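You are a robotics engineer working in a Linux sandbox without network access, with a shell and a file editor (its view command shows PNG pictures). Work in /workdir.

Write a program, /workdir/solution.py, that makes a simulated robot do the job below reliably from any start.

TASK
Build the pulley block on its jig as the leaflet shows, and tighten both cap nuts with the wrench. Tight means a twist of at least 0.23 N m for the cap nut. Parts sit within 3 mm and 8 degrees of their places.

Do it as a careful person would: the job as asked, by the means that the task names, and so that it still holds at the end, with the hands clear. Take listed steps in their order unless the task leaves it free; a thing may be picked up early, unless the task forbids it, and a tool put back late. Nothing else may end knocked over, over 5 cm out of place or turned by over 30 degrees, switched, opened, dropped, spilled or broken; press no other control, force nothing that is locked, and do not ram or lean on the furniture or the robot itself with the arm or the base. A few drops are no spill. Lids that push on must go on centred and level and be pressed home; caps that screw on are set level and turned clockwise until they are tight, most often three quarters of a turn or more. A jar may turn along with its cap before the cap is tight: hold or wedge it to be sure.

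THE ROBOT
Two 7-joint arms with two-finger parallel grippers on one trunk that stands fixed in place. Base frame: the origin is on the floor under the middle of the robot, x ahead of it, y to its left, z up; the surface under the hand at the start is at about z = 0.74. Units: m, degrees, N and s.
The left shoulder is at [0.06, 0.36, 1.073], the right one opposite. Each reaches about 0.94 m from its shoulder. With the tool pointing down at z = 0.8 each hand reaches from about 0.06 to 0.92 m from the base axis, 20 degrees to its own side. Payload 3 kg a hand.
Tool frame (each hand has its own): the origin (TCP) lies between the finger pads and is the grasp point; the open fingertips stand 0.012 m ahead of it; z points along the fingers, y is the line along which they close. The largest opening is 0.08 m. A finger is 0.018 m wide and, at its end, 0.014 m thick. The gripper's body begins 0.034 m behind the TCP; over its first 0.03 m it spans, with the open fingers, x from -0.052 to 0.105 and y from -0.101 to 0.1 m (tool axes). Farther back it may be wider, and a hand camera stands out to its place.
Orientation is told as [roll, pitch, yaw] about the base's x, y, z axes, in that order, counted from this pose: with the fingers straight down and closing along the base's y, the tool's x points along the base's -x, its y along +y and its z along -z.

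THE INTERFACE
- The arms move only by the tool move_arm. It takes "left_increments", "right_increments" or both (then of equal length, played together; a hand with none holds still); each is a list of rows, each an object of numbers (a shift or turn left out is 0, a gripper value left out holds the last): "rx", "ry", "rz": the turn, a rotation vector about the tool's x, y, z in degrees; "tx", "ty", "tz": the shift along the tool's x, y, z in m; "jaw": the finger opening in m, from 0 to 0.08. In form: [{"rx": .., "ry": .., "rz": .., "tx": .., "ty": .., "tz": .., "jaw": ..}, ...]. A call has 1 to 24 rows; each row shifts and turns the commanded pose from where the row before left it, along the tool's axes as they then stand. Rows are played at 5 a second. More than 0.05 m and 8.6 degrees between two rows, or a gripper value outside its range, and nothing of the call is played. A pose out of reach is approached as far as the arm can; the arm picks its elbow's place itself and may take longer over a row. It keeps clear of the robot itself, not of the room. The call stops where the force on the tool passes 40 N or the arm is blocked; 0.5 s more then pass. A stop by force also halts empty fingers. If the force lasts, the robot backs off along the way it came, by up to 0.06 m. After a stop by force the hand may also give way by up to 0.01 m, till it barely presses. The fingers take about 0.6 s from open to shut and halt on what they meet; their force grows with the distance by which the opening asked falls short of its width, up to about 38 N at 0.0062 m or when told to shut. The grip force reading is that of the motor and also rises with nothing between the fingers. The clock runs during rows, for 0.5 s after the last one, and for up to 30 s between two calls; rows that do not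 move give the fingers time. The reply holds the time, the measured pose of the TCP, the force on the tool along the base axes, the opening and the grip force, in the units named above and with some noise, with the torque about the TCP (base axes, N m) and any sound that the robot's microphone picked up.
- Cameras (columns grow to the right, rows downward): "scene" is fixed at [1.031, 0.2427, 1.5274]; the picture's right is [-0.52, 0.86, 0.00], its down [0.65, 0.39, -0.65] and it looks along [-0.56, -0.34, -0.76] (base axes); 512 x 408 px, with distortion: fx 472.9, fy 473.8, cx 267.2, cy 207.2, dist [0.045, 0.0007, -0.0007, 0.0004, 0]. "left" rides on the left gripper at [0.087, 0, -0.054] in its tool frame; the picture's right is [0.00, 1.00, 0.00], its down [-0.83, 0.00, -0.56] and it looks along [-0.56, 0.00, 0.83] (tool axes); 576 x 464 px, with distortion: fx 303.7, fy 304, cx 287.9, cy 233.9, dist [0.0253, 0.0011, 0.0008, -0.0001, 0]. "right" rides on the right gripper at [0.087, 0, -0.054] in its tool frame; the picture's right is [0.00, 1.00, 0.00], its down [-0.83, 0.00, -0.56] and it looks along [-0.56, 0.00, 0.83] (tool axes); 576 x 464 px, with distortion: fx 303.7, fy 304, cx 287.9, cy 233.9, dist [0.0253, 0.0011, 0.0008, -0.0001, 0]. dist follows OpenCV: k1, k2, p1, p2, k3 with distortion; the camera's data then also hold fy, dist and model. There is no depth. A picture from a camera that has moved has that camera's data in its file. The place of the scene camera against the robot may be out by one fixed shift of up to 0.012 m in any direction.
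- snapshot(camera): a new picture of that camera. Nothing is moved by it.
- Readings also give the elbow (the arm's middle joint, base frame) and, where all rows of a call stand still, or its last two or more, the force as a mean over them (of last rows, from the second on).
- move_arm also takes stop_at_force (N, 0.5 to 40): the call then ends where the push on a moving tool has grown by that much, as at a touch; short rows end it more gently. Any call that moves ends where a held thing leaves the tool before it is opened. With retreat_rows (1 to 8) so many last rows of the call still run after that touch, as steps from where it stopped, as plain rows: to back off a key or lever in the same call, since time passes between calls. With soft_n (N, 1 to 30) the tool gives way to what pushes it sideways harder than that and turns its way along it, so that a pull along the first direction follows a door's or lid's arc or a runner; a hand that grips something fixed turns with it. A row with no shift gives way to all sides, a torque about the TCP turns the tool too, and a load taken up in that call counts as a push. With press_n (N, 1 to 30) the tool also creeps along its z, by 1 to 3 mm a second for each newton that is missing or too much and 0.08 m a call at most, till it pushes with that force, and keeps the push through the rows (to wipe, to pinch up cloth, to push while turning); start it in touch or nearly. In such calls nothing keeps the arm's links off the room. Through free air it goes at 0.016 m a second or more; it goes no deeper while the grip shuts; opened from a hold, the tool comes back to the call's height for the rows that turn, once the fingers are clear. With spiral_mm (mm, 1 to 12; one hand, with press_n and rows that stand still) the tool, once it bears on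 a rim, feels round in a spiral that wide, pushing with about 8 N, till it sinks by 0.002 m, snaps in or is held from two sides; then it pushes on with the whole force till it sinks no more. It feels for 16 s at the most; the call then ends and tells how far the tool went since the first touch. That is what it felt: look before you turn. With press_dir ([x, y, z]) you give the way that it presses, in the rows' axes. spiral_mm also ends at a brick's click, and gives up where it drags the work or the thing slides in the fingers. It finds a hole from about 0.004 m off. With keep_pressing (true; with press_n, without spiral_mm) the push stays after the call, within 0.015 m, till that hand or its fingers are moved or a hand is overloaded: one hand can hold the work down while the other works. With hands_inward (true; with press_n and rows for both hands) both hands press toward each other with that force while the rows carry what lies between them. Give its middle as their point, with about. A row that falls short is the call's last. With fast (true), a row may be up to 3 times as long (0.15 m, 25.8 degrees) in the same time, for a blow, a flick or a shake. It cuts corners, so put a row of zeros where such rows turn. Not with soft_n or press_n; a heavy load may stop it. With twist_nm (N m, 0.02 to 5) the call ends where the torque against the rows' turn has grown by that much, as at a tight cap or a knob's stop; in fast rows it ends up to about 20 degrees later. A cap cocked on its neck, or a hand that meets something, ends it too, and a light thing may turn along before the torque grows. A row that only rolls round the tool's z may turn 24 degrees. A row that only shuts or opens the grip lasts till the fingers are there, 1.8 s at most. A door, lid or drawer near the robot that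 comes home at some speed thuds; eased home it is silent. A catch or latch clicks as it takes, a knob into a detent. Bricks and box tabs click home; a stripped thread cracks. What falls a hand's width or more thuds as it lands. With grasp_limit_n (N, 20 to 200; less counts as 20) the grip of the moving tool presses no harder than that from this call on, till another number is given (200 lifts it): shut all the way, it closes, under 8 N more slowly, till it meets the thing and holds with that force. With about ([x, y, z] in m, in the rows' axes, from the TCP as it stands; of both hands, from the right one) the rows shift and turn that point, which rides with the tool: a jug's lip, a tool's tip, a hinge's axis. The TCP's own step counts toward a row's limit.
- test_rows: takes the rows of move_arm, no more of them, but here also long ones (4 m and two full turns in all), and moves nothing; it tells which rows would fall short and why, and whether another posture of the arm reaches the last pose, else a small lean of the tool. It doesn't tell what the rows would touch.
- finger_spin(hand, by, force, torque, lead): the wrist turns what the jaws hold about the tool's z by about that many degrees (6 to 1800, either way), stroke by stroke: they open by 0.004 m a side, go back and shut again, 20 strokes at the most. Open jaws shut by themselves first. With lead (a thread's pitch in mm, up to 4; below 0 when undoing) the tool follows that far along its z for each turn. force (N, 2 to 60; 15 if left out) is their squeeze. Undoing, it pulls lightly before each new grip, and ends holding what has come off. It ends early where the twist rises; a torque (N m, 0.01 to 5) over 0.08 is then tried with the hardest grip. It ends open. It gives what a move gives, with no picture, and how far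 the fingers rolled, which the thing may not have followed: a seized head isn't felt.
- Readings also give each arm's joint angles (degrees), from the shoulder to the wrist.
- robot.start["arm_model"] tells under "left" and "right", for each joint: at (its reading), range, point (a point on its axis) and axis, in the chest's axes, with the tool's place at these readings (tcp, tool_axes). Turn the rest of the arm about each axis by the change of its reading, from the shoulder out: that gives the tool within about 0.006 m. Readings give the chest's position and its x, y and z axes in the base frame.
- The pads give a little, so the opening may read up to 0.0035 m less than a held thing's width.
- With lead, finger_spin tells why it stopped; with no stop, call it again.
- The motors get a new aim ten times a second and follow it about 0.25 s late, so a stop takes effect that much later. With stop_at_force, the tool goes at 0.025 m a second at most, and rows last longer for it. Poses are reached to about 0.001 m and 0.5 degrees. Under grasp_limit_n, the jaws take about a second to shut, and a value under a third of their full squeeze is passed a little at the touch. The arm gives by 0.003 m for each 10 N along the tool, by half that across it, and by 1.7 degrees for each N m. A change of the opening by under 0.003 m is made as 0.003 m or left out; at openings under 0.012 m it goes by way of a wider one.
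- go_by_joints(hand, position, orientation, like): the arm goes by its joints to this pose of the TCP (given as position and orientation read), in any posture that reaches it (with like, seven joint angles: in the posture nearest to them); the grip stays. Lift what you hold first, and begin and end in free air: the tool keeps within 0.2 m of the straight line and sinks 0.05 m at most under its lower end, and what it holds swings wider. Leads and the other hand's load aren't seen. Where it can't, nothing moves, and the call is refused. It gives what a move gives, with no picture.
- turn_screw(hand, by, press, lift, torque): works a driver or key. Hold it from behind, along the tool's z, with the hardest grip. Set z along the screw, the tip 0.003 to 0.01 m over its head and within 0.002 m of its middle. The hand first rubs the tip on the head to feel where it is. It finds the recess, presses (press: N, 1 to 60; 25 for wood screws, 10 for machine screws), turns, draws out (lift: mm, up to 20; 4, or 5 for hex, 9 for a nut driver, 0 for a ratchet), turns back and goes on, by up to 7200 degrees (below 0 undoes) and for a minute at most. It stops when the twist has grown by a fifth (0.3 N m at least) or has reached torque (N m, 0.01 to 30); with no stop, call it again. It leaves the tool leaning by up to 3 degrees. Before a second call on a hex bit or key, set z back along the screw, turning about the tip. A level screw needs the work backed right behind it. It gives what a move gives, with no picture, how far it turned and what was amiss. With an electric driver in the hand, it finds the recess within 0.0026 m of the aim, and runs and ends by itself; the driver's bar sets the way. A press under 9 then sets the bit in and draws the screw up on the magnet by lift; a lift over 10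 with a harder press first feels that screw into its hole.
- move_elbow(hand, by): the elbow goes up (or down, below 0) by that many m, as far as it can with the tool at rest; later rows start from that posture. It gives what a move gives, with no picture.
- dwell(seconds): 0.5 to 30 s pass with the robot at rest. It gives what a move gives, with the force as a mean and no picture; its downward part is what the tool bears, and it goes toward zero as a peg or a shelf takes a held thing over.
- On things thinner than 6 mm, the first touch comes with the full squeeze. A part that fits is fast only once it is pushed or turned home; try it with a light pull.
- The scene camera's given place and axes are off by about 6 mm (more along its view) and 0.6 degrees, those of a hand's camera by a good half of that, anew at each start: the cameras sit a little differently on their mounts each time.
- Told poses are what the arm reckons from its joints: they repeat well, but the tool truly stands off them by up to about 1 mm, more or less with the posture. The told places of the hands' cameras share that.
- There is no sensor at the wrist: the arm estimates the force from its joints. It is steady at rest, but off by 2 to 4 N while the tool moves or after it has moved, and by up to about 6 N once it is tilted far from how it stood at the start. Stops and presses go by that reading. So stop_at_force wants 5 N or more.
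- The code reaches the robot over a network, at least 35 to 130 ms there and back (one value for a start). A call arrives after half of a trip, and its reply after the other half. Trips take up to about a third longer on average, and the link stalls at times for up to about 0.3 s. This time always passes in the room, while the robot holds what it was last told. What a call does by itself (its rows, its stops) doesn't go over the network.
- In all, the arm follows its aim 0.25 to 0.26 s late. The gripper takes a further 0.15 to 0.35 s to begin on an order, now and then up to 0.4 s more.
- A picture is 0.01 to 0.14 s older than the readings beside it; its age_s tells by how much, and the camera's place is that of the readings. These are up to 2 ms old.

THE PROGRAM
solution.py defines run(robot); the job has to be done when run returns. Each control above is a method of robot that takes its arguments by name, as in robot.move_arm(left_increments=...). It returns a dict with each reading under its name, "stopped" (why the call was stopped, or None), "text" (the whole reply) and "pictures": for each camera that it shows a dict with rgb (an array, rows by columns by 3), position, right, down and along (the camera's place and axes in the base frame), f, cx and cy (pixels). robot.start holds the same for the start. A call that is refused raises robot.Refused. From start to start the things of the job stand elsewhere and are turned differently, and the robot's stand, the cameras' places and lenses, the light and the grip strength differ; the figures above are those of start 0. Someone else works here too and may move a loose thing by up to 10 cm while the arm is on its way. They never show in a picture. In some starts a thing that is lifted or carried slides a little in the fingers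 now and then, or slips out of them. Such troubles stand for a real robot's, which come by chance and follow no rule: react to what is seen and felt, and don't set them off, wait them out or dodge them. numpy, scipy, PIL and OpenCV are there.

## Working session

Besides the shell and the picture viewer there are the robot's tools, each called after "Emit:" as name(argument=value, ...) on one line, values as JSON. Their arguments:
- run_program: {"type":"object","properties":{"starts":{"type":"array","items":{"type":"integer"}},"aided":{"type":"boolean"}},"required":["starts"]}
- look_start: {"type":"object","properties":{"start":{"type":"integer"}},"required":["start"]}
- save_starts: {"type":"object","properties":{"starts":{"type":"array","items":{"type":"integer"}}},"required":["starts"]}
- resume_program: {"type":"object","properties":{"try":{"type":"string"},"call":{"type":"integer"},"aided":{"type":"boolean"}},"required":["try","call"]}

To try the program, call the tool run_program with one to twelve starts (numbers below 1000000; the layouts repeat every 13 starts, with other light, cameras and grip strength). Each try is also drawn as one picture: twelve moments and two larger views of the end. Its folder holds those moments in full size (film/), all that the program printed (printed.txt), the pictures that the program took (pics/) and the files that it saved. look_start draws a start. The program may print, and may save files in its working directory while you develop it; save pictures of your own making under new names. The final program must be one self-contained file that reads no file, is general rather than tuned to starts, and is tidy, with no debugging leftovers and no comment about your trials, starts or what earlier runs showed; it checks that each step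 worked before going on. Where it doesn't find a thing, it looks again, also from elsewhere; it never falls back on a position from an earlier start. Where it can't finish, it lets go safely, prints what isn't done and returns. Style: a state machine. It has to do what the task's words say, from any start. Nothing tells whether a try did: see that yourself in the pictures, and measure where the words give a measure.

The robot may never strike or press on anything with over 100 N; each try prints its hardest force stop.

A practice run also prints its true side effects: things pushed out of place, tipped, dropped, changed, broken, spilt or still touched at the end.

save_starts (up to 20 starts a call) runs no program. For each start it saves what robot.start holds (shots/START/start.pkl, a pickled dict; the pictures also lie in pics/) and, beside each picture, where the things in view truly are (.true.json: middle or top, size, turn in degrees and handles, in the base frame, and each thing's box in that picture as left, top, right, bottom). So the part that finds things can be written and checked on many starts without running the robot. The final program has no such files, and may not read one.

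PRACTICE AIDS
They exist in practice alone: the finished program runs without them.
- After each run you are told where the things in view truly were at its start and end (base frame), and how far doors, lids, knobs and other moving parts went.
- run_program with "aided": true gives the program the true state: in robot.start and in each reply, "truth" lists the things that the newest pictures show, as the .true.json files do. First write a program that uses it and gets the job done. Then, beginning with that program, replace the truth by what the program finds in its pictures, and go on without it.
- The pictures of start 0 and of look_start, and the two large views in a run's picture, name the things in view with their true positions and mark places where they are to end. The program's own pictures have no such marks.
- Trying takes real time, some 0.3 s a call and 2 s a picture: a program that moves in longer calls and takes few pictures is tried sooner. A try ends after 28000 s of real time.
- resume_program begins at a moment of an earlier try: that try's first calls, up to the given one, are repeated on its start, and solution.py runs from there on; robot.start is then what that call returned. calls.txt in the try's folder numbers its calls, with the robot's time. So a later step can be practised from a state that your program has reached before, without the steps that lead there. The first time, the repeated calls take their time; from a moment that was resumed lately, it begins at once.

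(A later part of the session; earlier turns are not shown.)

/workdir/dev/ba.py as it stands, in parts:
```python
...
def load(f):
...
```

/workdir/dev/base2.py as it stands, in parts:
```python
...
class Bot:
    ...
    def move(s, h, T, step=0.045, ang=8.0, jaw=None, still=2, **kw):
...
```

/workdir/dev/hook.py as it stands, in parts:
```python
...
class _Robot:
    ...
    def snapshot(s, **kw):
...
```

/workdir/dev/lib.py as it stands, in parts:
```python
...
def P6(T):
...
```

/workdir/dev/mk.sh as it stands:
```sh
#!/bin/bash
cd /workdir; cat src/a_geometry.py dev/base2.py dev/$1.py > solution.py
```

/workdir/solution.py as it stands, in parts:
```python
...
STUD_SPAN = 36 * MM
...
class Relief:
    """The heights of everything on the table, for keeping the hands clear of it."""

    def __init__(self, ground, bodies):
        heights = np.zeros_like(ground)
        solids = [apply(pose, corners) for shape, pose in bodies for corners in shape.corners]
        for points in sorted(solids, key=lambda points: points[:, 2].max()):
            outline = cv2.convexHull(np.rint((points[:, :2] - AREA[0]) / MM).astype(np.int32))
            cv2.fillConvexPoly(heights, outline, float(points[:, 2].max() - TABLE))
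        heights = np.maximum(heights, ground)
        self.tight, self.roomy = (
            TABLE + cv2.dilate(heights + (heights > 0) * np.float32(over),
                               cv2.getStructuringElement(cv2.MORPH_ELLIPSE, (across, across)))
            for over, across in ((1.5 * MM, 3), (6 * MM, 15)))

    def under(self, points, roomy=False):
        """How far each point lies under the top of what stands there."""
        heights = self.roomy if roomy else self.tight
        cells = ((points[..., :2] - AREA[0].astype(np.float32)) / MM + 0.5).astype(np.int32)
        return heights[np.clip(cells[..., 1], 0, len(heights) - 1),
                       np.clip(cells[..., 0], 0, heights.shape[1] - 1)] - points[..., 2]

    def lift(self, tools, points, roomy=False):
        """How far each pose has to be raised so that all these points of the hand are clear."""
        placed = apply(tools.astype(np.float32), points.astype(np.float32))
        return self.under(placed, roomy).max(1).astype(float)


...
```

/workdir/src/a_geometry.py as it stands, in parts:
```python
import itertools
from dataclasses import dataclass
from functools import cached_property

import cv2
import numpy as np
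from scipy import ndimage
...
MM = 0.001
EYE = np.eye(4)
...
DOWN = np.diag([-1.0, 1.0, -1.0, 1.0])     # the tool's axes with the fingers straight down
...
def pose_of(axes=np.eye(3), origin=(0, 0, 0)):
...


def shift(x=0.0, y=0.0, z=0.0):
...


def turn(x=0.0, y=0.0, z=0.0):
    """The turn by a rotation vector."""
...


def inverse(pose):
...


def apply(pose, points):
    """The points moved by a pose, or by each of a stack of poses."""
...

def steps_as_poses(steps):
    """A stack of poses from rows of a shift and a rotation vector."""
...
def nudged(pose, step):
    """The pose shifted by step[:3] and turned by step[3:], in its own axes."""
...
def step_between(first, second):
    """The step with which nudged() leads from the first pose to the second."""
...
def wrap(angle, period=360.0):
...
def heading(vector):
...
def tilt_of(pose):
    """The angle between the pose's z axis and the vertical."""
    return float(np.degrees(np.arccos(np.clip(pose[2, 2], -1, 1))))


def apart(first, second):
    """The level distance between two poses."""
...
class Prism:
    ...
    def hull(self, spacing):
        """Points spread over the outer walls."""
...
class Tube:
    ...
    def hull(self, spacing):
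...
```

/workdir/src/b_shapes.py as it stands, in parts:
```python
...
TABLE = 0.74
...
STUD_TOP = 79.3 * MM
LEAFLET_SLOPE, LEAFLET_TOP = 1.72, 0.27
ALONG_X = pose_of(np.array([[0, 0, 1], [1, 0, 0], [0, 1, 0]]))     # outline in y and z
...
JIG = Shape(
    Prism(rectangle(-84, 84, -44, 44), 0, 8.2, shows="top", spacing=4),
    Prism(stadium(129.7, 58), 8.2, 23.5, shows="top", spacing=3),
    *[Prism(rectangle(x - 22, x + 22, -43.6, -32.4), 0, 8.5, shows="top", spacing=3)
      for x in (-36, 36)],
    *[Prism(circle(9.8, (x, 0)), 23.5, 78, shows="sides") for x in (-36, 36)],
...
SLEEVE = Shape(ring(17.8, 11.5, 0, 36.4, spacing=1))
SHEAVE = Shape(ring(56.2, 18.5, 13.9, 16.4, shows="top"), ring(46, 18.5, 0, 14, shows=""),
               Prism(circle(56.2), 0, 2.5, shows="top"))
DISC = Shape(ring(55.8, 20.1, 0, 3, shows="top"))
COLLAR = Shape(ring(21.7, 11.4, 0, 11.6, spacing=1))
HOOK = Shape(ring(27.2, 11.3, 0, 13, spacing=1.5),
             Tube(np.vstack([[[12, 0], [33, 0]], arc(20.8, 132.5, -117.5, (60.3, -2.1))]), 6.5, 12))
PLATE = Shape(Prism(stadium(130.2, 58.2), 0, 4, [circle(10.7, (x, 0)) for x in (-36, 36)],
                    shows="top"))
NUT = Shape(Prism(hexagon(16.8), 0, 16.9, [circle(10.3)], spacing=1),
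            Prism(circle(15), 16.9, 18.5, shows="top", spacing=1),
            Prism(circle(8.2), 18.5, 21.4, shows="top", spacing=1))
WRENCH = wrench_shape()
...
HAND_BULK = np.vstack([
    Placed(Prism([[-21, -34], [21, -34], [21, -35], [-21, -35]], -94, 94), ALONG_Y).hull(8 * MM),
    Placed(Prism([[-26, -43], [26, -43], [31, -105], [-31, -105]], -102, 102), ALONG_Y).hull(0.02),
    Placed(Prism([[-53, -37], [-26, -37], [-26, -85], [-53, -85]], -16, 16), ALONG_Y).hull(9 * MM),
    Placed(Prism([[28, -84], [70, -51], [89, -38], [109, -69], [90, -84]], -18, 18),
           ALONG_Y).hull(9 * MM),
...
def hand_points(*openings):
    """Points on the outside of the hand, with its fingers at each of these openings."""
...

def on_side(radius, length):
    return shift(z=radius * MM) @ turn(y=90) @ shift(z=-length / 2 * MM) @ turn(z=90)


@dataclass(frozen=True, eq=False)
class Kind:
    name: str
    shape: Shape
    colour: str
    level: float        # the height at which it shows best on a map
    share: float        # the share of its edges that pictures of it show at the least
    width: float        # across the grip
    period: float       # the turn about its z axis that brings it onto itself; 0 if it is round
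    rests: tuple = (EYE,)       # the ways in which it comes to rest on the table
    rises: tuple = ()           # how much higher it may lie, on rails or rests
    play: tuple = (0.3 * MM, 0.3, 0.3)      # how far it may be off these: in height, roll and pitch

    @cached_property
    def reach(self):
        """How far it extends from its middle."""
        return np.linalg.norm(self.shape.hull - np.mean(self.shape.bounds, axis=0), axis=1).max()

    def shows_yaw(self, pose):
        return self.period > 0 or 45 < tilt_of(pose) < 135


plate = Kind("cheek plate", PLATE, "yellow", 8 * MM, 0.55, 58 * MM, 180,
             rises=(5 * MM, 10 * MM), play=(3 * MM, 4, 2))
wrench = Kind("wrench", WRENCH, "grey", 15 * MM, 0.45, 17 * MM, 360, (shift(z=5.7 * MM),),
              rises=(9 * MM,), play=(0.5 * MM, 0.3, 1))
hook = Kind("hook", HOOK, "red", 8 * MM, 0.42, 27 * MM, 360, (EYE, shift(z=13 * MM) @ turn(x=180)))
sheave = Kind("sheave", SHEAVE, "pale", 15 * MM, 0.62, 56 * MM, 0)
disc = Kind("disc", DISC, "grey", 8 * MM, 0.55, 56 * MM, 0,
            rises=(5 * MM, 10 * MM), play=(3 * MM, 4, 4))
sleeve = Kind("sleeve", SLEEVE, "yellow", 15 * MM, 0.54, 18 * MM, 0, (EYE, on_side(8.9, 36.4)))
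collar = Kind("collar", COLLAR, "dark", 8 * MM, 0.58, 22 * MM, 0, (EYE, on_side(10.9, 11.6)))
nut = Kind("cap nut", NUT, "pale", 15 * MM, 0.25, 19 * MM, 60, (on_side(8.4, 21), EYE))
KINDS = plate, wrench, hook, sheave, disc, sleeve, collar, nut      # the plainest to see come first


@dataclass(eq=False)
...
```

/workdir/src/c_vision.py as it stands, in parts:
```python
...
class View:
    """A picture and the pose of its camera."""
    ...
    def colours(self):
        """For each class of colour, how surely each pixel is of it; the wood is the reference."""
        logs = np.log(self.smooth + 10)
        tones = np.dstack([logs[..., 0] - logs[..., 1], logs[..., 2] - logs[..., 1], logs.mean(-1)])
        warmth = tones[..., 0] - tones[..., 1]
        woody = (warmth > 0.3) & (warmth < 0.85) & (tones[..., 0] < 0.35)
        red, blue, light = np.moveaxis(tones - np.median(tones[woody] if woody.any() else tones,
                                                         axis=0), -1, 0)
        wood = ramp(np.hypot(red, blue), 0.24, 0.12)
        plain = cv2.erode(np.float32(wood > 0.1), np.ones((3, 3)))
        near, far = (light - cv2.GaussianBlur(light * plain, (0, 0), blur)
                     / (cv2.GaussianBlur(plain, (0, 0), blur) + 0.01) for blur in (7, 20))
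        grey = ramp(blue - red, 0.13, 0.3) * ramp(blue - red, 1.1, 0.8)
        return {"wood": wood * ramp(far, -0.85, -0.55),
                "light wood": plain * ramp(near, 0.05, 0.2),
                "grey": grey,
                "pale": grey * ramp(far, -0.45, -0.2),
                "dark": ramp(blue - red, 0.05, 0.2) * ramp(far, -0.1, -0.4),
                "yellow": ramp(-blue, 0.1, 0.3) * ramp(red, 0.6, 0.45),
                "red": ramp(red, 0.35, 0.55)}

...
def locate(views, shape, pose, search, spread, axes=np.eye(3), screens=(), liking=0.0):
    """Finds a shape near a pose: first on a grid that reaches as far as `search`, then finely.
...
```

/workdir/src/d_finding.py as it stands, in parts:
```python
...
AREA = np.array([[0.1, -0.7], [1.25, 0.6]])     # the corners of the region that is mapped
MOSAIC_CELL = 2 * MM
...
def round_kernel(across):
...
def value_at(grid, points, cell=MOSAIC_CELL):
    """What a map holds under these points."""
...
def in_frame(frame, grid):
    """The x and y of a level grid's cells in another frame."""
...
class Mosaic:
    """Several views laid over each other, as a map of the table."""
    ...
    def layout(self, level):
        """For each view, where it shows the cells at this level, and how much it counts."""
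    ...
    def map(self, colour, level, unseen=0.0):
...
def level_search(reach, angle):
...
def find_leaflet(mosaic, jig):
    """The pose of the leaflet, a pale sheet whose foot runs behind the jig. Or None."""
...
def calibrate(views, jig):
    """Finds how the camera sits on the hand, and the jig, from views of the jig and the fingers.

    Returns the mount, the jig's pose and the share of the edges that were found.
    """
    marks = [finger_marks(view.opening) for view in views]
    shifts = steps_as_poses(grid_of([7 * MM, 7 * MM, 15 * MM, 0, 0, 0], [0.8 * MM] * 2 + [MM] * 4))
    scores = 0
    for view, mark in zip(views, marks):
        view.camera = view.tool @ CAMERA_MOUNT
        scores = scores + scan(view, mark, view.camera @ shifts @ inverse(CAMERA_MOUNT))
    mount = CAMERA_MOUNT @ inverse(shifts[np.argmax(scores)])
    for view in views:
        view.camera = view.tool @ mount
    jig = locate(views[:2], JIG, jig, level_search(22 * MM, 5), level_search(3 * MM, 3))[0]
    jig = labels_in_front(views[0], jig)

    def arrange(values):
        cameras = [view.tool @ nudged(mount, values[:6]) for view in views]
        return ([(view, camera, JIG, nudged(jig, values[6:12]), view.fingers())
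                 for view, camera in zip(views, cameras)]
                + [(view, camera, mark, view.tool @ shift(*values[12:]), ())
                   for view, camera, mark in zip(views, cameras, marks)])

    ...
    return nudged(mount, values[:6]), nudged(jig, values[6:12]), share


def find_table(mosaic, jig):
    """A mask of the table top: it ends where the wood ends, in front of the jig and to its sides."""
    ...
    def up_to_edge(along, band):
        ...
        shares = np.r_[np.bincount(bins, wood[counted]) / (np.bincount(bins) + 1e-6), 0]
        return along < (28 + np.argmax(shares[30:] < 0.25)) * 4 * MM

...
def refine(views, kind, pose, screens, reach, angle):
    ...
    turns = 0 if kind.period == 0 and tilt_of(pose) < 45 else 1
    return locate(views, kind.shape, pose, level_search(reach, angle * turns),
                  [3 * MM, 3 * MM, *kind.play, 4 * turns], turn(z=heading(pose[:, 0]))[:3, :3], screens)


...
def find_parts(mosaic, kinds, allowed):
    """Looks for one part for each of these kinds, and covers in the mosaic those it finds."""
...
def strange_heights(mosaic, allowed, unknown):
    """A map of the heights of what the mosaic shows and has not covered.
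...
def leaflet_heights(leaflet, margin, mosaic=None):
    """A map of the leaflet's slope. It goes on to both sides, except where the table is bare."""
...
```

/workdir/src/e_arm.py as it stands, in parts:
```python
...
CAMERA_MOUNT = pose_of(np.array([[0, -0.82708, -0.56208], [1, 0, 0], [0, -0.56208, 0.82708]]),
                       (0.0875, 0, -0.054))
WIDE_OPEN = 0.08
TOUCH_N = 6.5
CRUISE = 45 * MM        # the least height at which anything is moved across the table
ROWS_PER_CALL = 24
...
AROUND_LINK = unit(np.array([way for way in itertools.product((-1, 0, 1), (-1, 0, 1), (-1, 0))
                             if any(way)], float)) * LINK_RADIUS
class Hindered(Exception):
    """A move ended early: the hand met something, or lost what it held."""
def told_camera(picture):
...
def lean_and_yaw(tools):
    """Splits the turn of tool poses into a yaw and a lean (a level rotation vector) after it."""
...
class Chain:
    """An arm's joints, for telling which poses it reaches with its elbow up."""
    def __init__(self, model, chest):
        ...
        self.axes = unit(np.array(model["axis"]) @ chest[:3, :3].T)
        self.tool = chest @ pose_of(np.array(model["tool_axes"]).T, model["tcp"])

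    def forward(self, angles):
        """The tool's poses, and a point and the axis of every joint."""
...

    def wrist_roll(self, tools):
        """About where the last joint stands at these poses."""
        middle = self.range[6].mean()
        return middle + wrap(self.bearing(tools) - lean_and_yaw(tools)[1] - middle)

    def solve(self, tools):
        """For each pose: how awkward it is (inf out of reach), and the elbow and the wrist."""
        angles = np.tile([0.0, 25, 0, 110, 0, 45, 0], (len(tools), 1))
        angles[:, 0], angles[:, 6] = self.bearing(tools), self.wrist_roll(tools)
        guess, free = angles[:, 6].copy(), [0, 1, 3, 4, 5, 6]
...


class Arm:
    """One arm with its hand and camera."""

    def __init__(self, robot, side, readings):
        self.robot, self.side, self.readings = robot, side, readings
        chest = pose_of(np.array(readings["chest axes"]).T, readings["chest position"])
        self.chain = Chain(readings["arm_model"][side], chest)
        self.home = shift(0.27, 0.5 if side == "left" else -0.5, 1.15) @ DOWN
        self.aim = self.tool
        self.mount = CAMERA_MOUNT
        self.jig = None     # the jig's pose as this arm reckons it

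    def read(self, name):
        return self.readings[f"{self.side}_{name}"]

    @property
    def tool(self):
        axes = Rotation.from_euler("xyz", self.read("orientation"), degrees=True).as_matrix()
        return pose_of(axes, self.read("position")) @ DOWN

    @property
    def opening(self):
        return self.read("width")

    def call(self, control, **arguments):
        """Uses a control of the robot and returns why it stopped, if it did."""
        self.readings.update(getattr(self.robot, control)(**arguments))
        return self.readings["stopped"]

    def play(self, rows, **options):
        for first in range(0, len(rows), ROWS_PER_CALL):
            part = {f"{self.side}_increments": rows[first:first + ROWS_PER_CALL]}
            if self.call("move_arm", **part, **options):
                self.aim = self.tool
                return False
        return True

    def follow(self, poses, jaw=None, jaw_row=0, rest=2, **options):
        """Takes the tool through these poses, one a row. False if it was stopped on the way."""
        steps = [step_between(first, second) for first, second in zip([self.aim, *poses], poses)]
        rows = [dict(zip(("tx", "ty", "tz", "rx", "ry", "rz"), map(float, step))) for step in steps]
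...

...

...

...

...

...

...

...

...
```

```bash
cd /workdir; python - <<'E'
import re
def sub(path, old, new, count=1):
    s=open(path).read(); assert s.count(old)>=1, (path, old); open(path,'w').write(s.replace(old,new,count))
sub('src/a_geometry.py','''import itertools
from dataclasses import dataclass
from functools import cached_property
''','''import itertools
from collections import Counter
from dataclasses import dataclass
from enum import Enum, auto
from functools import cached_property
''')
sub('src/a_geometry.py','''    return float(np.degrees(np.arccos(np.clip(pose[2, 2], -1, 1))))''','''    return np.degrees(np.arccos(np.clip(pose[..., 2, 2], -1, 1)))''')
s=open('src/b_shapes.py').read()
i=s.index('def on_side(')
s=s[:i]+'''def on_side(radius, length):
    return shift(z=radius * MM) @ turn(y=90) @ shift(z=-length / 2 * MM) @ turn(z=90)


def twins(step, height=None):
    """The turns about the z axis by steps and, given a part's height, the same upside down."""
    flips = [EYE] if height is None else [EYE, shift(z=height * MM) @ turn(x=180)]
    return np.array([flip @ turn(z=yaw) for flip in flips for yaw in range(0, 360, step)])


@dataclass(frozen=True, eq=False)
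class Grip:
    frame: np.ndarray   # in the part's frame: where the pads bear; they close along its y axis
    width: float
    cost: float
    firm: bool          # a grip that is not firm serves only for moving the part about the table


def grips(width, places, yaws, cost=0.0, firm=True):
    return tuple(Grip(shift(x * MM, 0, z * MM) @ turn(z=yaw), width * MM, cost, firm)
                 for x, z in places for yaw in yaws)


@dataclass(frozen=True, eq=False)
class Kind:
    name: str
    shape: Shape
    colour: str
    level: float        # the height at which it shows best on a map
    share: float        # the share of its edges that pictures of it show at the least
    period: float       # the turn about its z axis that brings it onto itself; 0 if it is round
    twins: np.ndarray   # the ways in which it may be put on its stud
    grips: tuple
    rests: tuple = (EYE,)       # the ways in which it comes to rest on the table
    rises: tuple = ()           # how much higher it may lie, on rails or rests
    play: tuple = (0.3 * MM, 0.3, 0.3)      # how far it may be off these: in height, roll and pitch

    @cached_property
    def centre(self):
        return np.mean(self.shape.bounds, axis=0)

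    @cached_property
    def reach(self):
        """How far it extends from its middle."""
        return np.linalg.norm(self.shape.hull - self.centre, axis=1).max()

    def shows_yaw(self, pose):
        return self.period > 0 or 45 < tilt_of(pose) < 135


ALL_ROUND = range(0, 360, 15)
plate = Kind("cheek plate", PLATE, "yellow", 8 * MM, 0.55, 180, twins(180),
             grips(58, [(0, 2)], (0, 180)) + grips(58, [(-22, 2), (22, 2)], (0, 180), 1, False),
             rises=(5 * MM, 10 * MM), play=(3 * MM, 4, 2))
wrench = Kind("wrench", WRENCH, "grey", 15 * MM, 0.45, 360, twins(60),
              grips(17.5, [(72, 0)], [0]) + grips(17.5, [(72, 0), (92, 0), (112, 0)], (0, 180), 0.3, False),
              (shift(z=5.7 * MM),), rises=(9 * MM,), play=(0.5 * MM, 0.3, 1))
hook = Kind("hook", HOOK, "red", 8 * MM, 0.42, 360, twins(360, 13),
            grips(27, [(0, 6.5)], (0, 180)) + grips(27, [(0, 6.5)], (-30, 30, 150, 210), 1),
            (EYE, shift(z=13 * MM) @ turn(x=180)))
sheave = Kind("sheave", SHEAVE, "pale", 15 * MM, 0.62, 0, twins(15), grips(56, [(0, 11)], ALL_ROUND))
disc = Kind("disc", DISC, "grey", 8 * MM, 0.55, 0, twins(15), grips(56, [(0, 1.5)], ALL_ROUND),
            rises=(5 * MM, 10 * MM), play=(3 * MM, 4, 4))
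sleeve = Kind("sleeve", SLEEVE, "yellow", 15 * MM, 0.54, 0, twins(15, 36.4),
              grips(18, [(0, 25), (0, 11.4)], ALL_ROUND), (EYE, on_side(8.9, 36.4)))
collar = Kind("collar", COLLAR, "dark", 8 * MM, 0.58, 0, twins(15, 11.6),
              grips(22, [(0, 5.8)], ALL_ROUND), (EYE, on_side(10.9, 11.6)))
nut = Kind("cap nut", NUT, "pale", 15 * MM, 0.25, 60, twins(15),
           grips(17, [(0, 10)], range(0, 360, 60)) + grips(19, [(0, 10)], range(30, 360, 60), 1)
           + tuple(Grip(shift(z=10.7 * MM) @ turn(x=side), 21.5 * MM, 2, False) for side in (-90, 90)),
           (on_side(8.4, 21), EYE))
KINDS = plate, wrench, hook, sheave, disc, sleeve, collar, nut      # the plainest to see come first


@dataclass(eq=False)
class Part:
    kind: Kind
    pose: np.ndarray

    @property
    def body(self):
        return self.kind.shape, self.pose

    @property
    def middle(self):
        return apply(self.pose, self.kind.centre)
'''
open('src/b_shapes.py','w').write(s)
sub('src/d_finding.py','shares[30:] < 0.25','shares[30:] < 0.55')
sub('src/d_finding.py','level_search(22 * MM, 5)','level_search(40 * MM, 4)')

s=open('src/e_arm.py').read()
s=s.replace('''        self.tool = chest @ pose_of(np.array(model["tool_axes"]).T, model["tcp"])
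''','''        self.tool = chest @ pose_of(np.array(model["tool_axes"]).T, model["tcp"])
        self.mirror = np.sign(self.axes[0, 2])
''')
s=s.replace("return middle + wrap(self.bearing(tools) - lean_and_yaw(tools)[1] - middle)","return middle + wrap(self.mirror * (self.bearing(tools) - lean_and_yaw(tools)[1]) - middle)")
s=s.replace("angles[:, 0], angles[:, 6] = self.bearing(tools), self.wrist_roll(tools)","angles[:, 0], angles[:, 6] = self.mirror * self.bearing(tools), self.wrist_roll(tools)")
i=s.index('class Arm:')
s=s[:i]+'''class Arm:
    """One arm with its hand and camera."""

    def __init__(self, robot, side, readings):
        self.robot, self.side, self.readings = robot, side, readings
        chest = pose_of(np.array(readings["chest axes"]).T, readings["chest position"])
        self.chain = Chain(readings["arm_model"][side], chest)
        self.home = shift(0.27, 0.5 if side == "left" else -0.5, 1.15) @ DOWN
        self.mount = CAMERA_MOUNT
        self.jig = None     # the jig's pose as this arm reckons it

    def read(self, name):
        return self.readings[f"{self.side}_{name}"]

    @property
    def tool(self):
        axes = Rotation.from_euler("xyz", self.read("orientation"), degrees=True).as_matrix()
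        return pose_of(axes, self.read("position")) @ DOWN

    @property
    def opening(self):
        return self.read("width")

    def call(self, control, **arguments):
        """Uses a control of the robot and returns why it stopped, if it did."""
        self.readings.update(getattr(self.robot, control)(**arguments))
        return self.readings["stopped"]

    def play(self, rows, **options):
        """Plays rows of any number. False if they were stopped on the way."""
        return not any(self.call("move_arm", **{f"{self.side}_increments": rows[k:k + ROWS_PER_CALL]},
                                 **options) for k in range(0, len(rows), ROWS_PER_CALL))

    def follow(self, poses, jaw=None, jaw_row=0, **options):
        """Takes the tool through these poses, one a row. False if it was stopped on the way."""
        steps = [step_between(first, second) for first, second in zip([self.tool, *poses], poses)]
        rows = [dict(zip(("tx", "ty", "tz", "rx", "ry", "rz"), map(float, step))) for step in steps]
        if jaw is not None:
            rows[jaw_row]["jaw"] = float(min(jaw, WIDE_OPEN))
        return self.play(rows + [{}, {}], **options)

    def slide(self, goal, pace=8 * MM, **options):
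        """A short, straight move. False if it was stopped on the way."""
        step = step_between(self.tool, goal)
        count = int(max(np.linalg.norm(step[:3]) / pace, np.linalg.norm(step[3:]) / 3)) + 1
        return self.follow([nudged(self.tool, step * k / count) for k in range(1, count + 1)],
                           **options)

    def rise(self, by, **options):
        return self.slide(shift(z=by) @ self.tool, **options)

    def feel(self, height, pace=2.5 * MM):
        """Lowers the tool to a height, or until it touches. Returns how far above that it ended."""
        self.rise(height - self.tool[2, 3], pace=pace, stop_at_force=TOUCH_N)
        return self.tool[2, 3] - height

    def is_at(self, goal, within, angle):
        miss = step_between(self.tool, goal)
        return np.linalg.norm(miss[:3]) < within and np.linalg.norm(miss[3:]) < angle

    def settle(self, goal):
        """Goes to a pose near by, and makes up for the friction in the joints."""
        for _ in range(4):
            if self.is_at(goal, 0.3 * MM, 0.4) or not self.slide(goal):
                break
        if not self.is_at(goal, 1.5 * MM, 1.5):
            raise Hindered("the hand does not come to rest at its goal")

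    def route(self, goal):
        """Closely spaced poses on the direct way to the goal, within the wrist's range."""
        ends = np.array([self.tool, goal])
        leans, yaws = lean_and_yaw(ends)
        rolls = np.array([self.read("joint angles")[6], self.chain.wrist_roll(ends)[1]])
        likely = self.chain.bearing(ends) - self.chain.mirror * rolls
        yaws = likely + wrap(yaws - likely)
        count = int(max(apart(*ends) / (8 * MM), abs(yaws[1] - yaws[0]) / 3,
                        np.linalg.norm(leans[1] - leans[0]) / 3)) + 2
        turns = np.zeros((count, 6))
        turns[:, 5] = np.linspace(*yaws, count)
        moves = np.c_[np.linspace(*ends[:, :3, 3], count), np.linspace(*leans, count)]
        return steps_as_poses(moves) @ steps_as_poses(turns) @ DOWN

    def travel(self, goal, relief, load=np.zeros((0, 3)), jaw=None):
        """Goes up, across and down to the goal, keeping the hand and its load over everything."""
        poses = self.route(goal)
        points = np.vstack([hand_points(self.opening, self.opening if jaw is None else jaw), load])
        lowest = apply(poses, points)[..., 2].min(1)
        needed = np.maximum(relief.lift(poses, points, roomy=True) + 8 * MM,
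                            TABLE + CRUISE - lowest)
        count = np.arange(len(poses))
        ahead = np.maximum(abs(count - count[:, None]) - 2, 0) * 6 * MM
        poses[:, 2, 3] += np.maximum((needed - ahead).max(1), 0)
        rising, across, sinking = map(paced, ([self.tool, poses[0]], poses, [poses[-1], goal]))
        if not self.follow(rising + across + sinking, jaw, len(rising)):
            raise Hindered(self.readings["stopped"])
        self.raise_elbow()
        if not self.is_at(goal, 6 * MM, 4):
            raise Hindered("the hand fell short of its goal")

    def raise_elbow(self):
        """Brings the elbow back up where it has wandered to one side."""
        cost, elbow, _ = self.chain.solve(self.tool[None])
        if np.isfinite(cost[0]) and elbow[0, 2] - self.read("elbow")[2] > 0.03:
            self.call("move_elbow", hand=self.side, by=float(elbow[0, 2] - self.read("elbow")[2]))

    def set_jaw(self, opening):
        self.play([{"jaw": float(min(opening, WIDE_OPEN))}, {}, {}, {}])

    def look(self):
        picture = self.robot.snapshot(camera=self.side)["pictures"][self.side]
        axes = told_camera(picture)[:3, :3] @ CAMERA_MOUNT[:3, :3].T
        tool = pose_of(Rotation.from_matrix(axes).as_matrix(), self.read("position"))
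        return View(picture, tool @ self.mount, tool, self.opening)
'''
s=s.replace('CRUISE = 45 * MM ','CRUISE = 55 * MM ')
open('src/e_arm.py','w').write(s)
E
cat > src/f_bench.py <<'E'


# ---------------------------------------------------------------------------
# What stands where
# ---------------------------------------------------------------------------

class Relief:
    """The heights of everything on the table, for keeping the hands clear of it."""

    def __init__(self, ground, bodies):
        ground = ground.repeat(round(MOSAIC_CELL / MM), 0).repeat(round(MOSAIC_CELL / MM), 1)
        heights = np.zeros_like(ground)
        solids = [apply(pose, corners) for shape, pose in bodies for corners in shape.corners]
        for points in sorted(solids, key=lambda points: points[:, 2].max()):
            outline = cv2.convexHull(np.rint((points[:, :2] - AREA[0]) / MM).astype(np.int32))
            cv2.fillConvexPoly(heights, outline, float(points[:, 2].max() - TABLE))
        heights = np.maximum(heights, ground)
        self.tight, self.roomy = (
            TABLE + cv2.dilate(heights + (heights > 0) * np.float32(over), round_kernel(across))
            for over, across in ((1 * MM, 3), (6 * MM, 15)))

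    def under(self, points, roomy=False):
        """How far each point lies under the top of what stands there."""
        return value_at(self.roomy if roomy else self.tight, points, MM) - points[..., 2]

    def lift(self, tools, points, roomy=False):
        """How far each pose has to be raised so that all these points of the hand are clear."""
        return np.concatenate([
            self.under(apply(some, np.float32(points)), roomy).max(1)
            for some in np.array_split(np.float32(tools), len(tools) // 200 + 1)]).astype(float)


class Bench:
    """What is known of the table: the jig, the parts, and the heights of all else."""

    def __init__(self, jig, leaflet):
        self.jig, self.leaflet = jig, leaflet
        self.ground = leaflet_heights(leaflet, 30 * MM)
        self.top = self.rails = np.zeros_like(self.ground)
        self.loose, self.mounted = [], []

    def assembly(self, without=None):
        return [(JIG, self.jig)] + [part.body for part in self.mounted if part is not without]

    def bodies(self, without=None):
        return self.assembly(without) + [part.body for part in self.loose if part is not without]

    def relief(self, without=None):
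        return Relief(self.ground, self.bodies(without))

    def update(self, views, kinds, allowed):
        """Maps the table anew from these views, looking for one loose part of each kind listed."""
        mosaic = Mosaic(views, self.assembly())
        leaflet = find_leaflet(mosaic, self.jig)
        self.leaflet = self.leaflet if leaflet is None else leaflet
        self.top = find_table(mosaic, self.jig)
        in_front = in_frame(self.leaflet, mosaic.GRID)[1] < 0
        self.loose = find_parts(mosaic, kinds, self.top & in_front & allowed)
        slope = leaflet_heights(self.leaflet, 2 * MM, mosaic)
        unseen = sum(weight for _, weight in mosaic.layout(0.0)) == 0
        self.ground = np.maximum(slope, strange_heights(
            mosaic, self.top & (leaflet_heights(self.leaflet, 6 * MM, mosaic) == 0),
            unseen & (in_frame(self.jig, mosaic.GRID)[1] > 0.1) & (slope == 0)))
        self.rails = mosaic.map("light wood", RAIL_HEIGHT)
        self.top &= ~unseen

    def free_spots(self, kind):
        """For spots of bare wood, the handiest first: the poses in which a part can lie there."""
        bare = (self.top & (cv2.blur(self.rails, (3, 3)) < 0.3)
                & (self.relief().tight[::2, ::2] < TABLE + MM))
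        room = cv2.distanceTransform(np.uint8(bare), cv2.DIST_L2, 5) * MOSAIC_CELL
        spots = Mosaic.GRID[::10, ::10][room[::10, ::10] > 0.025]
        stretch = np.hypot(spots[:, 0], abs(spots[:, 1]) + 0.36)
        cost = (np.linalg.norm(spots - self.jig[:2, 3], axis=1) + 2 * np.maximum(stretch - 0.72, 0)
                - 3 * np.minimum(value_at(room, spots), 0.05))
        lying = np.array([turn(z=yaw) @ shift(*-Part(kind, rest).middle[:2]) @ rest
                          for rest in kind.rests for yaw in ALL_ROUND])
        for spot in spots[np.argsort(cost)]:
            poses = shift(*spot, TABLE) @ lying
            poses = poses[value_at(room, apply(poses, kind.shape.hull)).min(1) > 0.016]
            if len(poses):
                yield poses
E
cat > src/g_plan.py <<'E'


# ---------------------------------------------------------------------------
# Planning: where to look from, how to take a part, and how to set it down
# ---------------------------------------------------------------------------

BITE = 5 * MM           # how far ahead of the TCP the pads take hold
PLAY = 9 * MM           # by how much the fingers open wider than what they take
PITCHES = 0, -15, 15, -30, 30, -45, 45
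ROLLS = 0, -7, 7, -14, 14, -21, 21


@dataclass(eq=False)
class Target:
    """Where a part is to go."""
    poses: np.ndarray           # any of these will do
    leeway: float = 3 * MM      # how far above its pose the part may be let go
    firm: bool = False          # whether it takes a firm grip
    swing: tuple = (0,)         # the yaws through which the part has to pass there
    load: np.ndarray = None     # the points of the part that have to stay clear of things


@dataclass(eq=False)
class Pick:
    arm: Arm
    tool: np.ndarray
    grip: Grip
    firm: bool
    cost: float


def awkwardness(arm, tools, relief, headroom=0.0):
    """How hard the arm finds each pose: inf if it is out of reach or a link would hit something."""
    cost, elbows, wrists = arm.chain.solve(tools)
    if headroom:
        cost = np.maximum(cost, arm.chain.solve(shift(z=headroom) @ tools)[0])
    spine = np.stack([wrists + share * (elbows - wrists) for share in (0, 0.2, 0.4, 0.7)], 1)
    links = (spine[:, :, None] + AROUND_LINK).reshape(len(tools), -1, 3)
    return np.where(relief.under(links, roomy=True).max(1) > 0, np.inf, cost)


def viewpoint(arm, target, distance, relief, yaw, pitch):
    """The pose from which an arm best sees a point, and its cost.

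    The wishes are a distance, a yaw from the arm's bearing, and a pitch that steepens the view.
    """
    options = np.array(list(itertools.product(range(-75, 181, 15), range(-30, 31, 15), (1, 1.3, 1.7))))
    bearing = arm.chain.bearing(shift(*target)[None])[0]
    tools = np.array([turn(z=bearing + arm.chain.mirror * a) @ DOWN @ turn(y=b) for a, b, _ in options])
    aims = apply(CAMERA_MOUNT, np.outer(options[:, 2] * distance, turn(x=5)[:3, 2]))
    tools[:, :3, 3] = target - np.einsum("nij,nj->ni", tools[:, :3, :3], aims)
    cost = awkwardness(arm, tools, relief) + abs(options - [yaw, pitch, 1]) @ [1 / 40, 1 / 20, 4]
    cost[relief.lift(tools, hand_points(WIDE_OPEN), roomy=True) > -12 * MM] = np.inf
    return tools[np.argmin(cost)], cost.min()


def picks(arms, part, bench, firm):
    """The ways in which the arms can take a part, the best first."""
    relief, others = bench.relief(), bench.relief(without=part)
    found = []
    for grip in part.kind.grips:
        frame = part.pose @ grip.frame
        slant = abs(90 - tilt_of(frame @ turn(x=90)))
        if slant > 20 or (firm and not grip.firm):
            continue
        leans = np.array(list(itertools.product(ROLLS[:1] if firm or part.kind.period == 0 else ROLLS,
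                                                PITCHES)))
        upright = shift(*frame[:3, 3]) @ turn(z=heading(frame[:, 1]) - 90) @ DOWN
        tools = np.array([upright @ turn(x=roll) @ turn(y=pitch) @ shift(z=-BITE)
                          for roll, pitch in leans])
        points = hand_points(grip.width + PLAY)
        lifts = relief.lift(tools, points)
        tools[:, 2, 3] += np.clip(lifts + 1.5 * MM, 0, np.maximum(lifts, 5.5 * MM))
        tips = apply(tools, hand_points(grip.width + PLAY, grip.width)[len(HAND_BULK):])
        on_rails = value_at(bench.rails, tips) * (tips[..., 2] < TABLE + RAIL_HEIGHT + MM)
        costs = (grip.cost + slant / 5 + abs(leans) @ [1 / 7, 1 / 20] + 0.05 * on_rails.sum(1)
                 + (others.lift(tools, points, roomy=True) > 2 * MM))
        found += [(tool, grip, grip.firm and roll == 0, cost) for tool, (roll, _), cost, lift
                  in zip(tools, leans, costs, lifts) if lift < 6 * MM]
    if not found:
        return []
    tools = np.array([entry[0] for entry in found])
    ways = [Pick(arm, tool, grip, is_firm, cost + extra) for arm in arms
            for (tool, grip, is_firm, cost), extra in zip(found, awkwardness(arm, tools, relief, 0.08))
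            if np.isfinite(extra)]
    return sorted(ways, key=lambda way: way.cost)


def placings(arm, hold, width, target, relief):
    """The ways to set a held part down, the best first: cost, the part's pose, how far above it.

    `hold` is the tool's pose in the part's frame.
    """
    leans = 180 - tilt_of(target.poses @ hold)
    poses, costs = target.poses[leans < 62], leans[leans < 62] / 20
    if not len(poses):
        return []
    points = hand_points(width, width + PLAY)
    if target.load is not None:
        points = np.vstack([points, apply(inverse(hold), target.load)])
    lifts = np.zeros(len(poses))
    for yaw in target.swing:
        tools = poses @ turn(z=yaw) @ hold
        lifts = np.maximum(lifts, relief.lift(tools, points))
        tools[:, 2, 3] += lifts
        costs += (awkwardness(arm, tools, relief, 0.07)
                  + (relief.lift(tools, HAND_BULK, roomy=True) > 0)) / len(target.swing)
    costs += np.where(lifts <= target.leeway, lifts / 0.02, np.inf)
    return [(costs[k], poses[k], lifts[k]) for k in np.argsort(costs) if np.isfinite(costs[k])]


def direct_pick(ways, part, target, relief):
    """Of these ways to take a part, the best after which it can go straight to its target."""
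    best, least = None, np.inf
    for way in ways:
        if way.cost >= least:
            break
        if way.firm or not target.firm:
            ends = placings(way.arm, inverse(part.pose) @ way.tool, way.grip.width, target, relief)
            if ends and way.cost + ends[0][0] < least:
                best, least = way, way.cost + ends[0][0]
    return best


def stopover(arm, arms, part, hold, width, target, bench):
    """A pose on the table for a held part, from which a new grip takes it to its target. Or None."""
    relief = bench.relief(without=part)
    ends = (end for poses in itertools.islice(bench.free_spots(part.kind), 60)
            for end in placings(arm, hold, width, Target(poses), relief)[:6:2])
    for _, pose, _ in itertools.islice(ends, 12):
        moved = Part(part.kind, pose)
        if direct_pick(picks(arms, moved, bench, target.firm), moved, target, relief):
            return pose
    return None
E
sed -i 's/^LEAFLET_SLOPE, LEAFLET_TOP = 1.72, 0.27/RAIL_HEIGHT = 10 * MM\nLEAFLET_SLOPE, LEAFLET_TOP = 1.72, 0.27/' src/b_shapes.py
python -c "
import pickle,glob
print(glob.glob('/workdir/shots/*')[:20]); d=pickle.load(open(glob.glob('/workdir/shots/0/start.pkl')[0],'rb')); print(d.keys()); print(d['arm_model']['left']['axis'][0], d['arm_model']['right']['axis'][0])"
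```

```text
['/workdir/shots/3', '/workdir/shots/8', '/workdir/shots/5', '/workdir/shots/9', '/workdir/shots/2', '/workdir/shots/11', '/workdir/shots/6', '/workdir/shots/7', '/workdir/shots/0', '/workdir/shots/10', '/workdir/shots/12', '/workdir/shots/4', '/workdir/shots/1']
dict_keys(['stopped', 'text', 'time_s', 'left_position', 'left_orientation', 'left_wrist_force', 'left_ft_torque', 'left_width', 'left_grasp_force', 'left_joint angles', 'left_elbow', 'right_position', 'right_orientation', 'right_wrist_force', 'right_ft_torque', 'right_width', 'right_grasp_force', 'right_joint angles', 'right_elbow', 'chest position', 'chest axes', 'pictures', 'arm_model'])
[0.0, 0.0, -1.0] [0.0, 0.0, 1.0]
```

```bash
cd /workdir; python - <<'E'
def sub(path, old, new, count=1):
    s=open(path).read(); assert s.count(old)>=1, (path, old); open(path,'w').write(s.replace(old,new,count))
sub('src/f_bench.py','def free_spots(self, kind):','def free_spots(self, kind, arms):')
sub('src/f_bench.py','stretch = np.hypot(spots[:, 0], abs(spots[:, 1]) + 0.36)','stretch = np.max([arm.chain.stretch(spots) for arm in arms], axis=0)')
sub('src/g_plan.py','bench.free_spots(part.kind)','bench.free_spots(part.kind, arms)')
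sub('src/e_arm.py','''    def wrist_roll(self''','''    def stretch(self, places):
        return np.linalg.norm(places - self.points[0, :2], axis=-1)

    def wrist_roll(self''')
E
cat > /tmp/p.py <<'E'
exec(open('/workdir/dev/lib.py').read())
KN={k.name:k for k in KINDS}
def load_bench(s):
    b=pickle.load(open('/tmp/bench%d.pkl'%s,'rb')); rd=pickle.load(open('/workdir/shots/%d/start.pkl'%s,'rb'))
    arms=[Arm(None,x,rd) for x in ('left','right')]
    B=Bench(b['jig'],b['leaflet']); B.ground=b['ground']; B.top=b['top']; B.rails=b['light']; B.loose=[Part(KN[n],p) for n,p in b['parts']]
    return B,arms
SEQ=[(sleeve,-1,23.5),(sheave,-1,23.5),(disc,-1,40.5),(sheave,-1,43.5),(collar,1,23.5),(hook,1,35.5),(collar,1,48.5),(plate,0,60.5),(nut,-1,73.5),(nut,1,73.5)]
def desc(w): return '%s lean%.0f c%.1f'%(w.arm.side[0],180-tilt_of(w.tool),w.cost)
def plan(B,arms,part,T):
    t0=time.time(); rel=B.relief(without=part)
    w=direct_pick(picks(arms,part,B,T.firm),part,T,rel)
    if w:
        e=placings(w.arm,inverse(part.pose)@w.tool,w.grip.width,T,rel)[0]
        return '%s>%.1f+%.0f'%(desc(w),e[0],e[2]*1e3)+(' %.0fs'%(time.time()-t0) if time.time()-t0>4 else '')
    W=picks(arms,part,B,False)
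    for w in W[:4]:
        p=stopover(w.arm,arms,part,inverse(part.pose)@w.tool,w.grip.width,T,B)
        if p is not None: return 'STAGE %s w%.0f %s %.0fs'%(desc(w),w.grip.width*1e3,P6(p),time.time()-t0)
    return 'NONE %d %s'%(len(W),P6(part.pose))
if __name__=='__main__':
  for s in map(int,sys.argv[1:]):
    B,arms=load_bench(s); out=[]
    for kind,x,z in SEQ:
        c=[p for p in B.loose if p.kind is kind]
        if not c: out.append(kind.name+' missing'); continue
        part=c[0]; seat=B.jig@shift(x*STUD_SPAN,0,z*MM)
        T=Target(seat@kind.twins,MM if kind is nut else max(4*MM,(52-z)*MM),True)
        out.append(kind.name[-4:]+' '+plan(B,arms,part,T)); B.loose.remove(part); B.mounted.append(Part(kind,shift(z=-9*MM*(kind is nut))@seat))
    part=[p for p in B.loose if p.kind is wrench][0]
    for n in B.mounted[-2:]:
        T=Target(shift(z=8*MM)@n.pose@wrench.twins,0.5*MM,True,(0,-25,-50),WRENCH.hull[WRENCH.hull[:,0]>0.03])
        out.append('wr '+plan(B,arms,part,T))
    print(s,' | '.join(out),flush=True)
E
(python /tmp/p.py 0 1 2 3 4 5 6 > /tmp/o1 2>&1 &  python /tmp/p.py 7 8 9 10 12 > /tmp/o2 2>&1; wait); cat /tmp/o1 /tmp/o2
```

```text
0 eeve r lean0 c0.0>0.0+0 | eave l lean0 c0.1>1.4+7 | disc r lean0 c0.6>0.4+7 | eave r lean0 c0.1>0.0+0 | llar l lean0 c0.4>1.4+9 | hook r lean0 c0.4>1.0+0 | llar l lean0 c2.0>0.0+0 | late r lean0 c0.5>0.0+0 |  nut r lean45 c4.3>2.2+0 |  nut l lean45 c3.6>2.2+0 | wr NONE 8 (478.0 -190.1 14.9 y179.5 t0.3) | wr NONE 8 (478.0 -190.1 14.9 y179.5 t0.3)
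1 eeve r lean30 c2.1>1.5+0 | eave l lean0 c0.8>1.4+7 | disc r lean15 c1.8>0.2+3 | eave l lean0 c0.1>0.0+0 | llar r lean30 c2.9>2.6+3 | hook l lean0 c0.6>1.0+0 | llar r lean0 c1.3>0.0+0 | late r lean0 c0.6>0.0+0 |  nut r lean30 c3.3>3.0+0 |  nut l lean45 c3.4>2.2+0 | wr r lean0 c1.7>0.0+0 | wr l lean0 c0.8>0.0+0
2 eeve l lean15 c1.9>0.8+0 | eave l lean0 c0.2>1.3+7 | disc NONE 0 (477.3 41.3 -0.9 y0.0 t0.5) | eave r lean30 c1.8>1.5+0 | llar l lean0 c0.4>1.5+9 | hook r lean0 c0.5>1.0+0 | llar l lean0 c0.8>0.0+0 | late r lean0 c0.5>0.0+0 |  nut l lean45 c3.7>2.2+0 |  nut l lean45 c3.3>2.2+0 | wr l lean0 c0.6>0.0+0 | wr l lean0 c0.6>0.0+0
3 eeve l lean0 c0.0>0.0+0 | eave l lean0 c0.4>1.3+7 | disc r lean0 c1.2>0.9+6 | eave l lean0 c0.1>0.0+0 | llar l lean0 c0.7>1.5+9 | hook r lean0 c0.4>1.0+0 | llar NONE 0 (585.3 -48.7 0.0 y-0.0 t0.1) | late r lean0 c3.2>0.6+0 |  nut STAGE l lean0 c1.6 w19 (597.2 109.7 8.4 y165.0 t90.0) 0s |  nut NONE 0 (858.4 19.8 8.4 y88.7 t90.0) | wr l lean0 c1.8>0.0+0 | wr r lean0 c2.1>0.0+0
4 eeve r lean0 c0.0>0.0+0 | eave r lean0 c0.2>1.3+7 | disc NONE 0 (699.2 -296.3 -1.1 y0.0 t0.6) | eave r lean0 c0.5>0.0+0 | llar r lean0 c0.2>1.5+9 | hook r lean0 c0.4>1.0+0 | llar r lean0 c0.3>0.0+0 | late r lean0 c0.4>0.0+0 |  nut STAGE l lean0 c2.7 w19 (649.7 -42.8 8.4 y105.0 t90.0) 0s |  nut l lean30 c2.2>1.7+0 | wr NONE 20 (840.0 -271.4 14.7 y-90.9 t0.6) | wr NONE 20 (840.0 -271.4 14.7 y-90.9 t0.6)
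5 eeve l lean0 c0.0>0.0+0 | eave r lean0 c0.0>1.3+7 | disc r lean0 c0.4>0.1+1 | eave l lean0 c0.0>0.0+0 | llar r lean15 c1.4>2.1+6 | hook l lean0 c0.5>1.0+0 | llar NONE 0 (541.2 -169.0 -0.1 y0.0 t0.1) | late r lean0 c2.7>0.6+0 |  nut r lean45 c3.7>2.2+0 |  nut l lean30 c2.7>3.0+0 | wr r lean0 c1.8>0.0+0 | wr l lean0 c0.8>0.0+0
6 eeve l lean0 c0.0>0.0+0 | eave l lean0 c0.3>1.3+7 | disc r lean0 c1.4>1.0+7 | eave r lean0 c0.1>0.0+0 | llar l lean0 c1.6>1.5+9 | hook r lean0 c0.2>1.0+0 | llar l lean0 c0.7>0.0+0 | late r lean0 c0.5>0.0+0 |  nut NONE 0 (604.3 -29.2 8.2 y19.0 t89.8) |  nut STAGE l lean0 c2.6 w22 (552.4 112.4 8.4 y135.0 t90.0) 0s | wr STAGE l lean7 c2.2 w18 (641.2 186.9 5.7 y-150.0 t0.0) 0s | wr STAGE l lean7 c2.2 w18 (641.2 186.9 5.7 y-150.0 t0.0) 0s
7 eeve r lean30 c1.9>1.5+0 | eave l lean0 c0.1>1.3+7 | disc l lean0 c0.6>0.8+5 | eave l lean0 c0.3>0.0+0 | llar l lean0 c0.4>1.5+9 | hook l lean0 c0.1>1.0+0 | llar NONE 0 (685.3 -136.3 0.1 y0.0 t0.2) | late r lean0 c0.4>0.0+0 |  nut r lean45 c4.9>2.2+0 |  nut r lean0 c0.5>0.0+0 | wr STAGE l lean7 c2.2 w18 (721.2 106.9 5.7 y-150.0 t0.0) 1s | wr STAGE l lean7 c2.2 w18 (721.2 106.9 5.7 y-150.0 t0.0) 1s
8 eeve r lean0 c0.0>0.0+0 | eave r lean0 c0.2>1.3+7 | disc NONE 0 (397.5 -77.1 -0.7 y0.0 t0.9) | eave r lean15 c1.8>0.7+0 | llar l lean0 c1.0>1.5+9 | hook l lean0 c0.4>1.0+0 | llar r lean15 c1.2>0.8+0 | late r lean0 c0.5>0.0+0 |  nut l lean45 c4.9>2.2+0 |  nut r lean30 c4.4>3.0+0 | wr NONE 0 (481.1 -190.3 9.0 y179.2 t1.9) | wr NONE 0 (481.1 -190.3 9.0 y179.2 t1.9)
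9 eeve r lean0 c0.0>0.0+0 | eave r lean15 c1.0>2.0+5 | disc r lean0 c0.8>1.0+6 | eave r lean0 c0.4>0.0+0 | llar l lean15 c1.6>2.0+6 | hook l lean0 c0.3>1.0+0 | llar l lean0 c0.8>0.0+0 | late l lean0 c0.6>0.0+0 |  nut l lean45 c3.5>2.3+0 |  nut l lean45 c3.5>2.2+0 | wr r lean0 c1.7>0.0+0 | wr l lean0 c0.7>0.2+0
10 eeve l lean0 c0.0>0.1+0 | eave l lean0 c0.1>1.5+7 | disc l lean0 c1.2>1.1+8 | eave l lean0 c0.1>0.1+0 | llar l lean0 c2.5>1.4+9 | hook r lean0 c0.1>1.0+0 | llar l lean0 c2.2>0.0+0 | late r lean0 c0.6>0.0+0 |  nut STAGE l lean45 c5.3 w22 (607.6 92.4 8.4 y-135.0 t90.0) 1s |  nut STAGE l lean15 c2.0 w19 (609.3 94.7 8.4 y-120.0 t90.0) 1s | wr l lean30 c3.3>2.6+0 | wr r lean0 c0.7>0.0+0
12 eeve l lean0 c0.0>0.0+0 | eave l lean0 c0.1>1.3+7 | disc r lean0 c0.8>0.5+7 | eave l lean0 c0.2>0.0+0 | llar l lean30 c4.0>2.6+2 | hook r lean0 c0.5>1.0+0 | llar l lean0 c0.6>0.0+0 | late r lean0 c2.1>0.5+0 |  nut l lean30 c3.0>3.0+0 |  nut l lean0 c0.7>0.0+0 | wr l lean0 c1.0>0.0+0 | wr r lean0 c1.3>0.0+0
```

```bash
cd /workdir; python - <<'E'
def sub(path, old, new, count=1):
    s=open(path).read(); assert s.count(old)>=1, (path, old); open(path,'w').write(s.replace(old,new,count))
sub('src/g_plan.py','PITCHES = 0, -15, 15, -30, 30, -45, 45\nROLLS = 0, -7, 7, -14, 14, -21, 21','PITCHES = np.arange(-45, 46, 7.5)\nROLLS = 0, -7, 7, -14, 14, -21, 21')
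sub('src/g_plan.py','leeway: float = 3 * MM      #','leeway: float = 10 * MM     #')
sub('src/b_shapes.py','grips(22, [(0, 5.8)], ALL_ROUND), (EYE','grips(22, [(0, 5.8)], ALL_ROUND) + grips(22, [(0, 9.5)], ALL_ROUND, 1.5),\n              (EYE')
sub('src/d_finding.py','''    return locate(views, kind.shape, pose, level_search(reach, angle * turns),
                  [3 * MM, 3 * MM, *kind.play, 4 * turns], turn(z=heading(pose[:, 0]))[:3, :3], screens)
''','''    pose, share = locate(views, kind.shape, pose, level_search(reach, angle * turns),
                         [3 * MM, 3 * MM, *kind.play, 4 * turns],
                         turn(z=heading(pose[:, 0]))[:3, :3], screens)
    return shift(z=max(TABLE - apply(pose, kind.shape.hull)[:, 2].min(), 0)) @ pose, share
''')
sub('/tmp/p.py',"    return B,arms","    for p in B.loose: p.pose[2,3]+=max(TABLE-apply(p.pose,p.kind.shape.hull)[:,2].min(),0)\n    return B,arms")
exec(open('dev/lib.py').read())
for s in range(13):
    T=json.load(open(glob.glob('shots/%d/pics/*scene.true.json'%s)[0]))
    T=T if isinstance(T,list) else list(T.values())[0]
    print(s,[(t['centre'],t.get('yaw'),t.get('tilt')) for t in T if 'wrench' in t['name']])
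E
(python /tmp/p.py 0 2 3 4 > /tmp/o1 2>&1 &  python /tmp/p.py 5 6 7 8 > /tmp/o2 2>&1; wait); cat /tmp/o1 /tmp/o2 | tr '|' '\n' | grep -E "^[0-9]|NONE|STAGE|disc|wr"
```

```text
0 eeve r lean0 c0.0>0.0+0 
 disc r lean0 c0.6>0.4+7 
 wr STAGE l lean8 c1.1 w18 (721.2 -46.9 5.7 y150.0 t0.0) 0s 
 wr STAGE l lean8 c1.1 w18 (721.2 -46.9 5.7 y150.0 t0.0) 0s
2 eeve l lean23 c1.3>1.1+0 
 disc l lean0 c0.0>0.0+0 
 wr l lean0 c0.6>0.0+0 
 wr l lean0 c0.6>0.0+0
3 eeve l lean0 c0.0>0.0+0 
 disc r lean8 c1.6>0.4+4 
  nut STAGE l lean0 c1.6 w19 (597.2 109.7 8.4 y165.0 t90.0) 0s 
  nut NONE 0 (858.4 19.8 8.4 y88.7 t90.0) 
 wr l lean8 c1.4>0.4+0 
 wr r lean8 c1.5>0.4+0
4 eeve r lean0 c0.0>0.0+0 
 disc r lean0 c0.3>0.1+1 
  nut STAGE l lean0 c2.7 w19 (649.7 -42.8 8.4 y105.0 t90.0) 0s 
 wr STAGE r lean30 c2.6 w18 (770.6 24.2 5.7 y-165.0 t0.0) 0s 
 wr STAGE r lean30 c2.6 w18 (770.6 24.2 5.7 y-165.0 t0.0) 0s
5 eeve l lean0 c0.0>0.0+0 
 disc r lean0 c0.4>0.1+1 
 llar NONE 0 (541.2 -169.0 0.0 y0.0 t0.1) 
 wr r lean0 c1.8>0.0+0 
 wr l lean0 c0.8>0.0+0
6 eeve l lean0 c0.0>0.0+0 
 disc r lean8 c1.8>0.5+5 
  nut STAGE l lean10 c4.0 w19 (554.7 110.7 8.4 y150.0 t90.0) 0s 
  nut STAGE l lean0 c2.6 w22 (552.4 112.4 8.4 y135.0 t90.0) 0s 
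 wr STAGE l lean7 c2.2 w18 (641.2 186.9 5.7 y-150.0 t0.0) 1s 
 wr STAGE l lean7 c2.2 w18 (641.2 186.9 5.7 y-150.0 t0.0) 1s
7 eeve r lean30 c1.9>1.5+0 
 disc l lean8 c1.0>0.4+4 
 wr STAGE l lean7 c2.2 w18 (721.2 106.9 5.7 y-150.0 t0.0) 1s 
 wr STAGE l lean7 c2.2 w18 (721.2 106.9 5.7 y-150.0 t0.0) 1s
8 eeve r lean0 c0.0>0.0+0 
 disc l lean0 c0.3>0.1+1 
 wr NONE 0 (481.1 -190.3 9.0 y179.2 t1.9) 
 wr NONE 0 (481.1 -190.3 9.0 y179.2 t1.9)Traceback (most recent call last):
  File "<stdin>", line 18, in <module>
TypeError: 'float' object is not iterable
```

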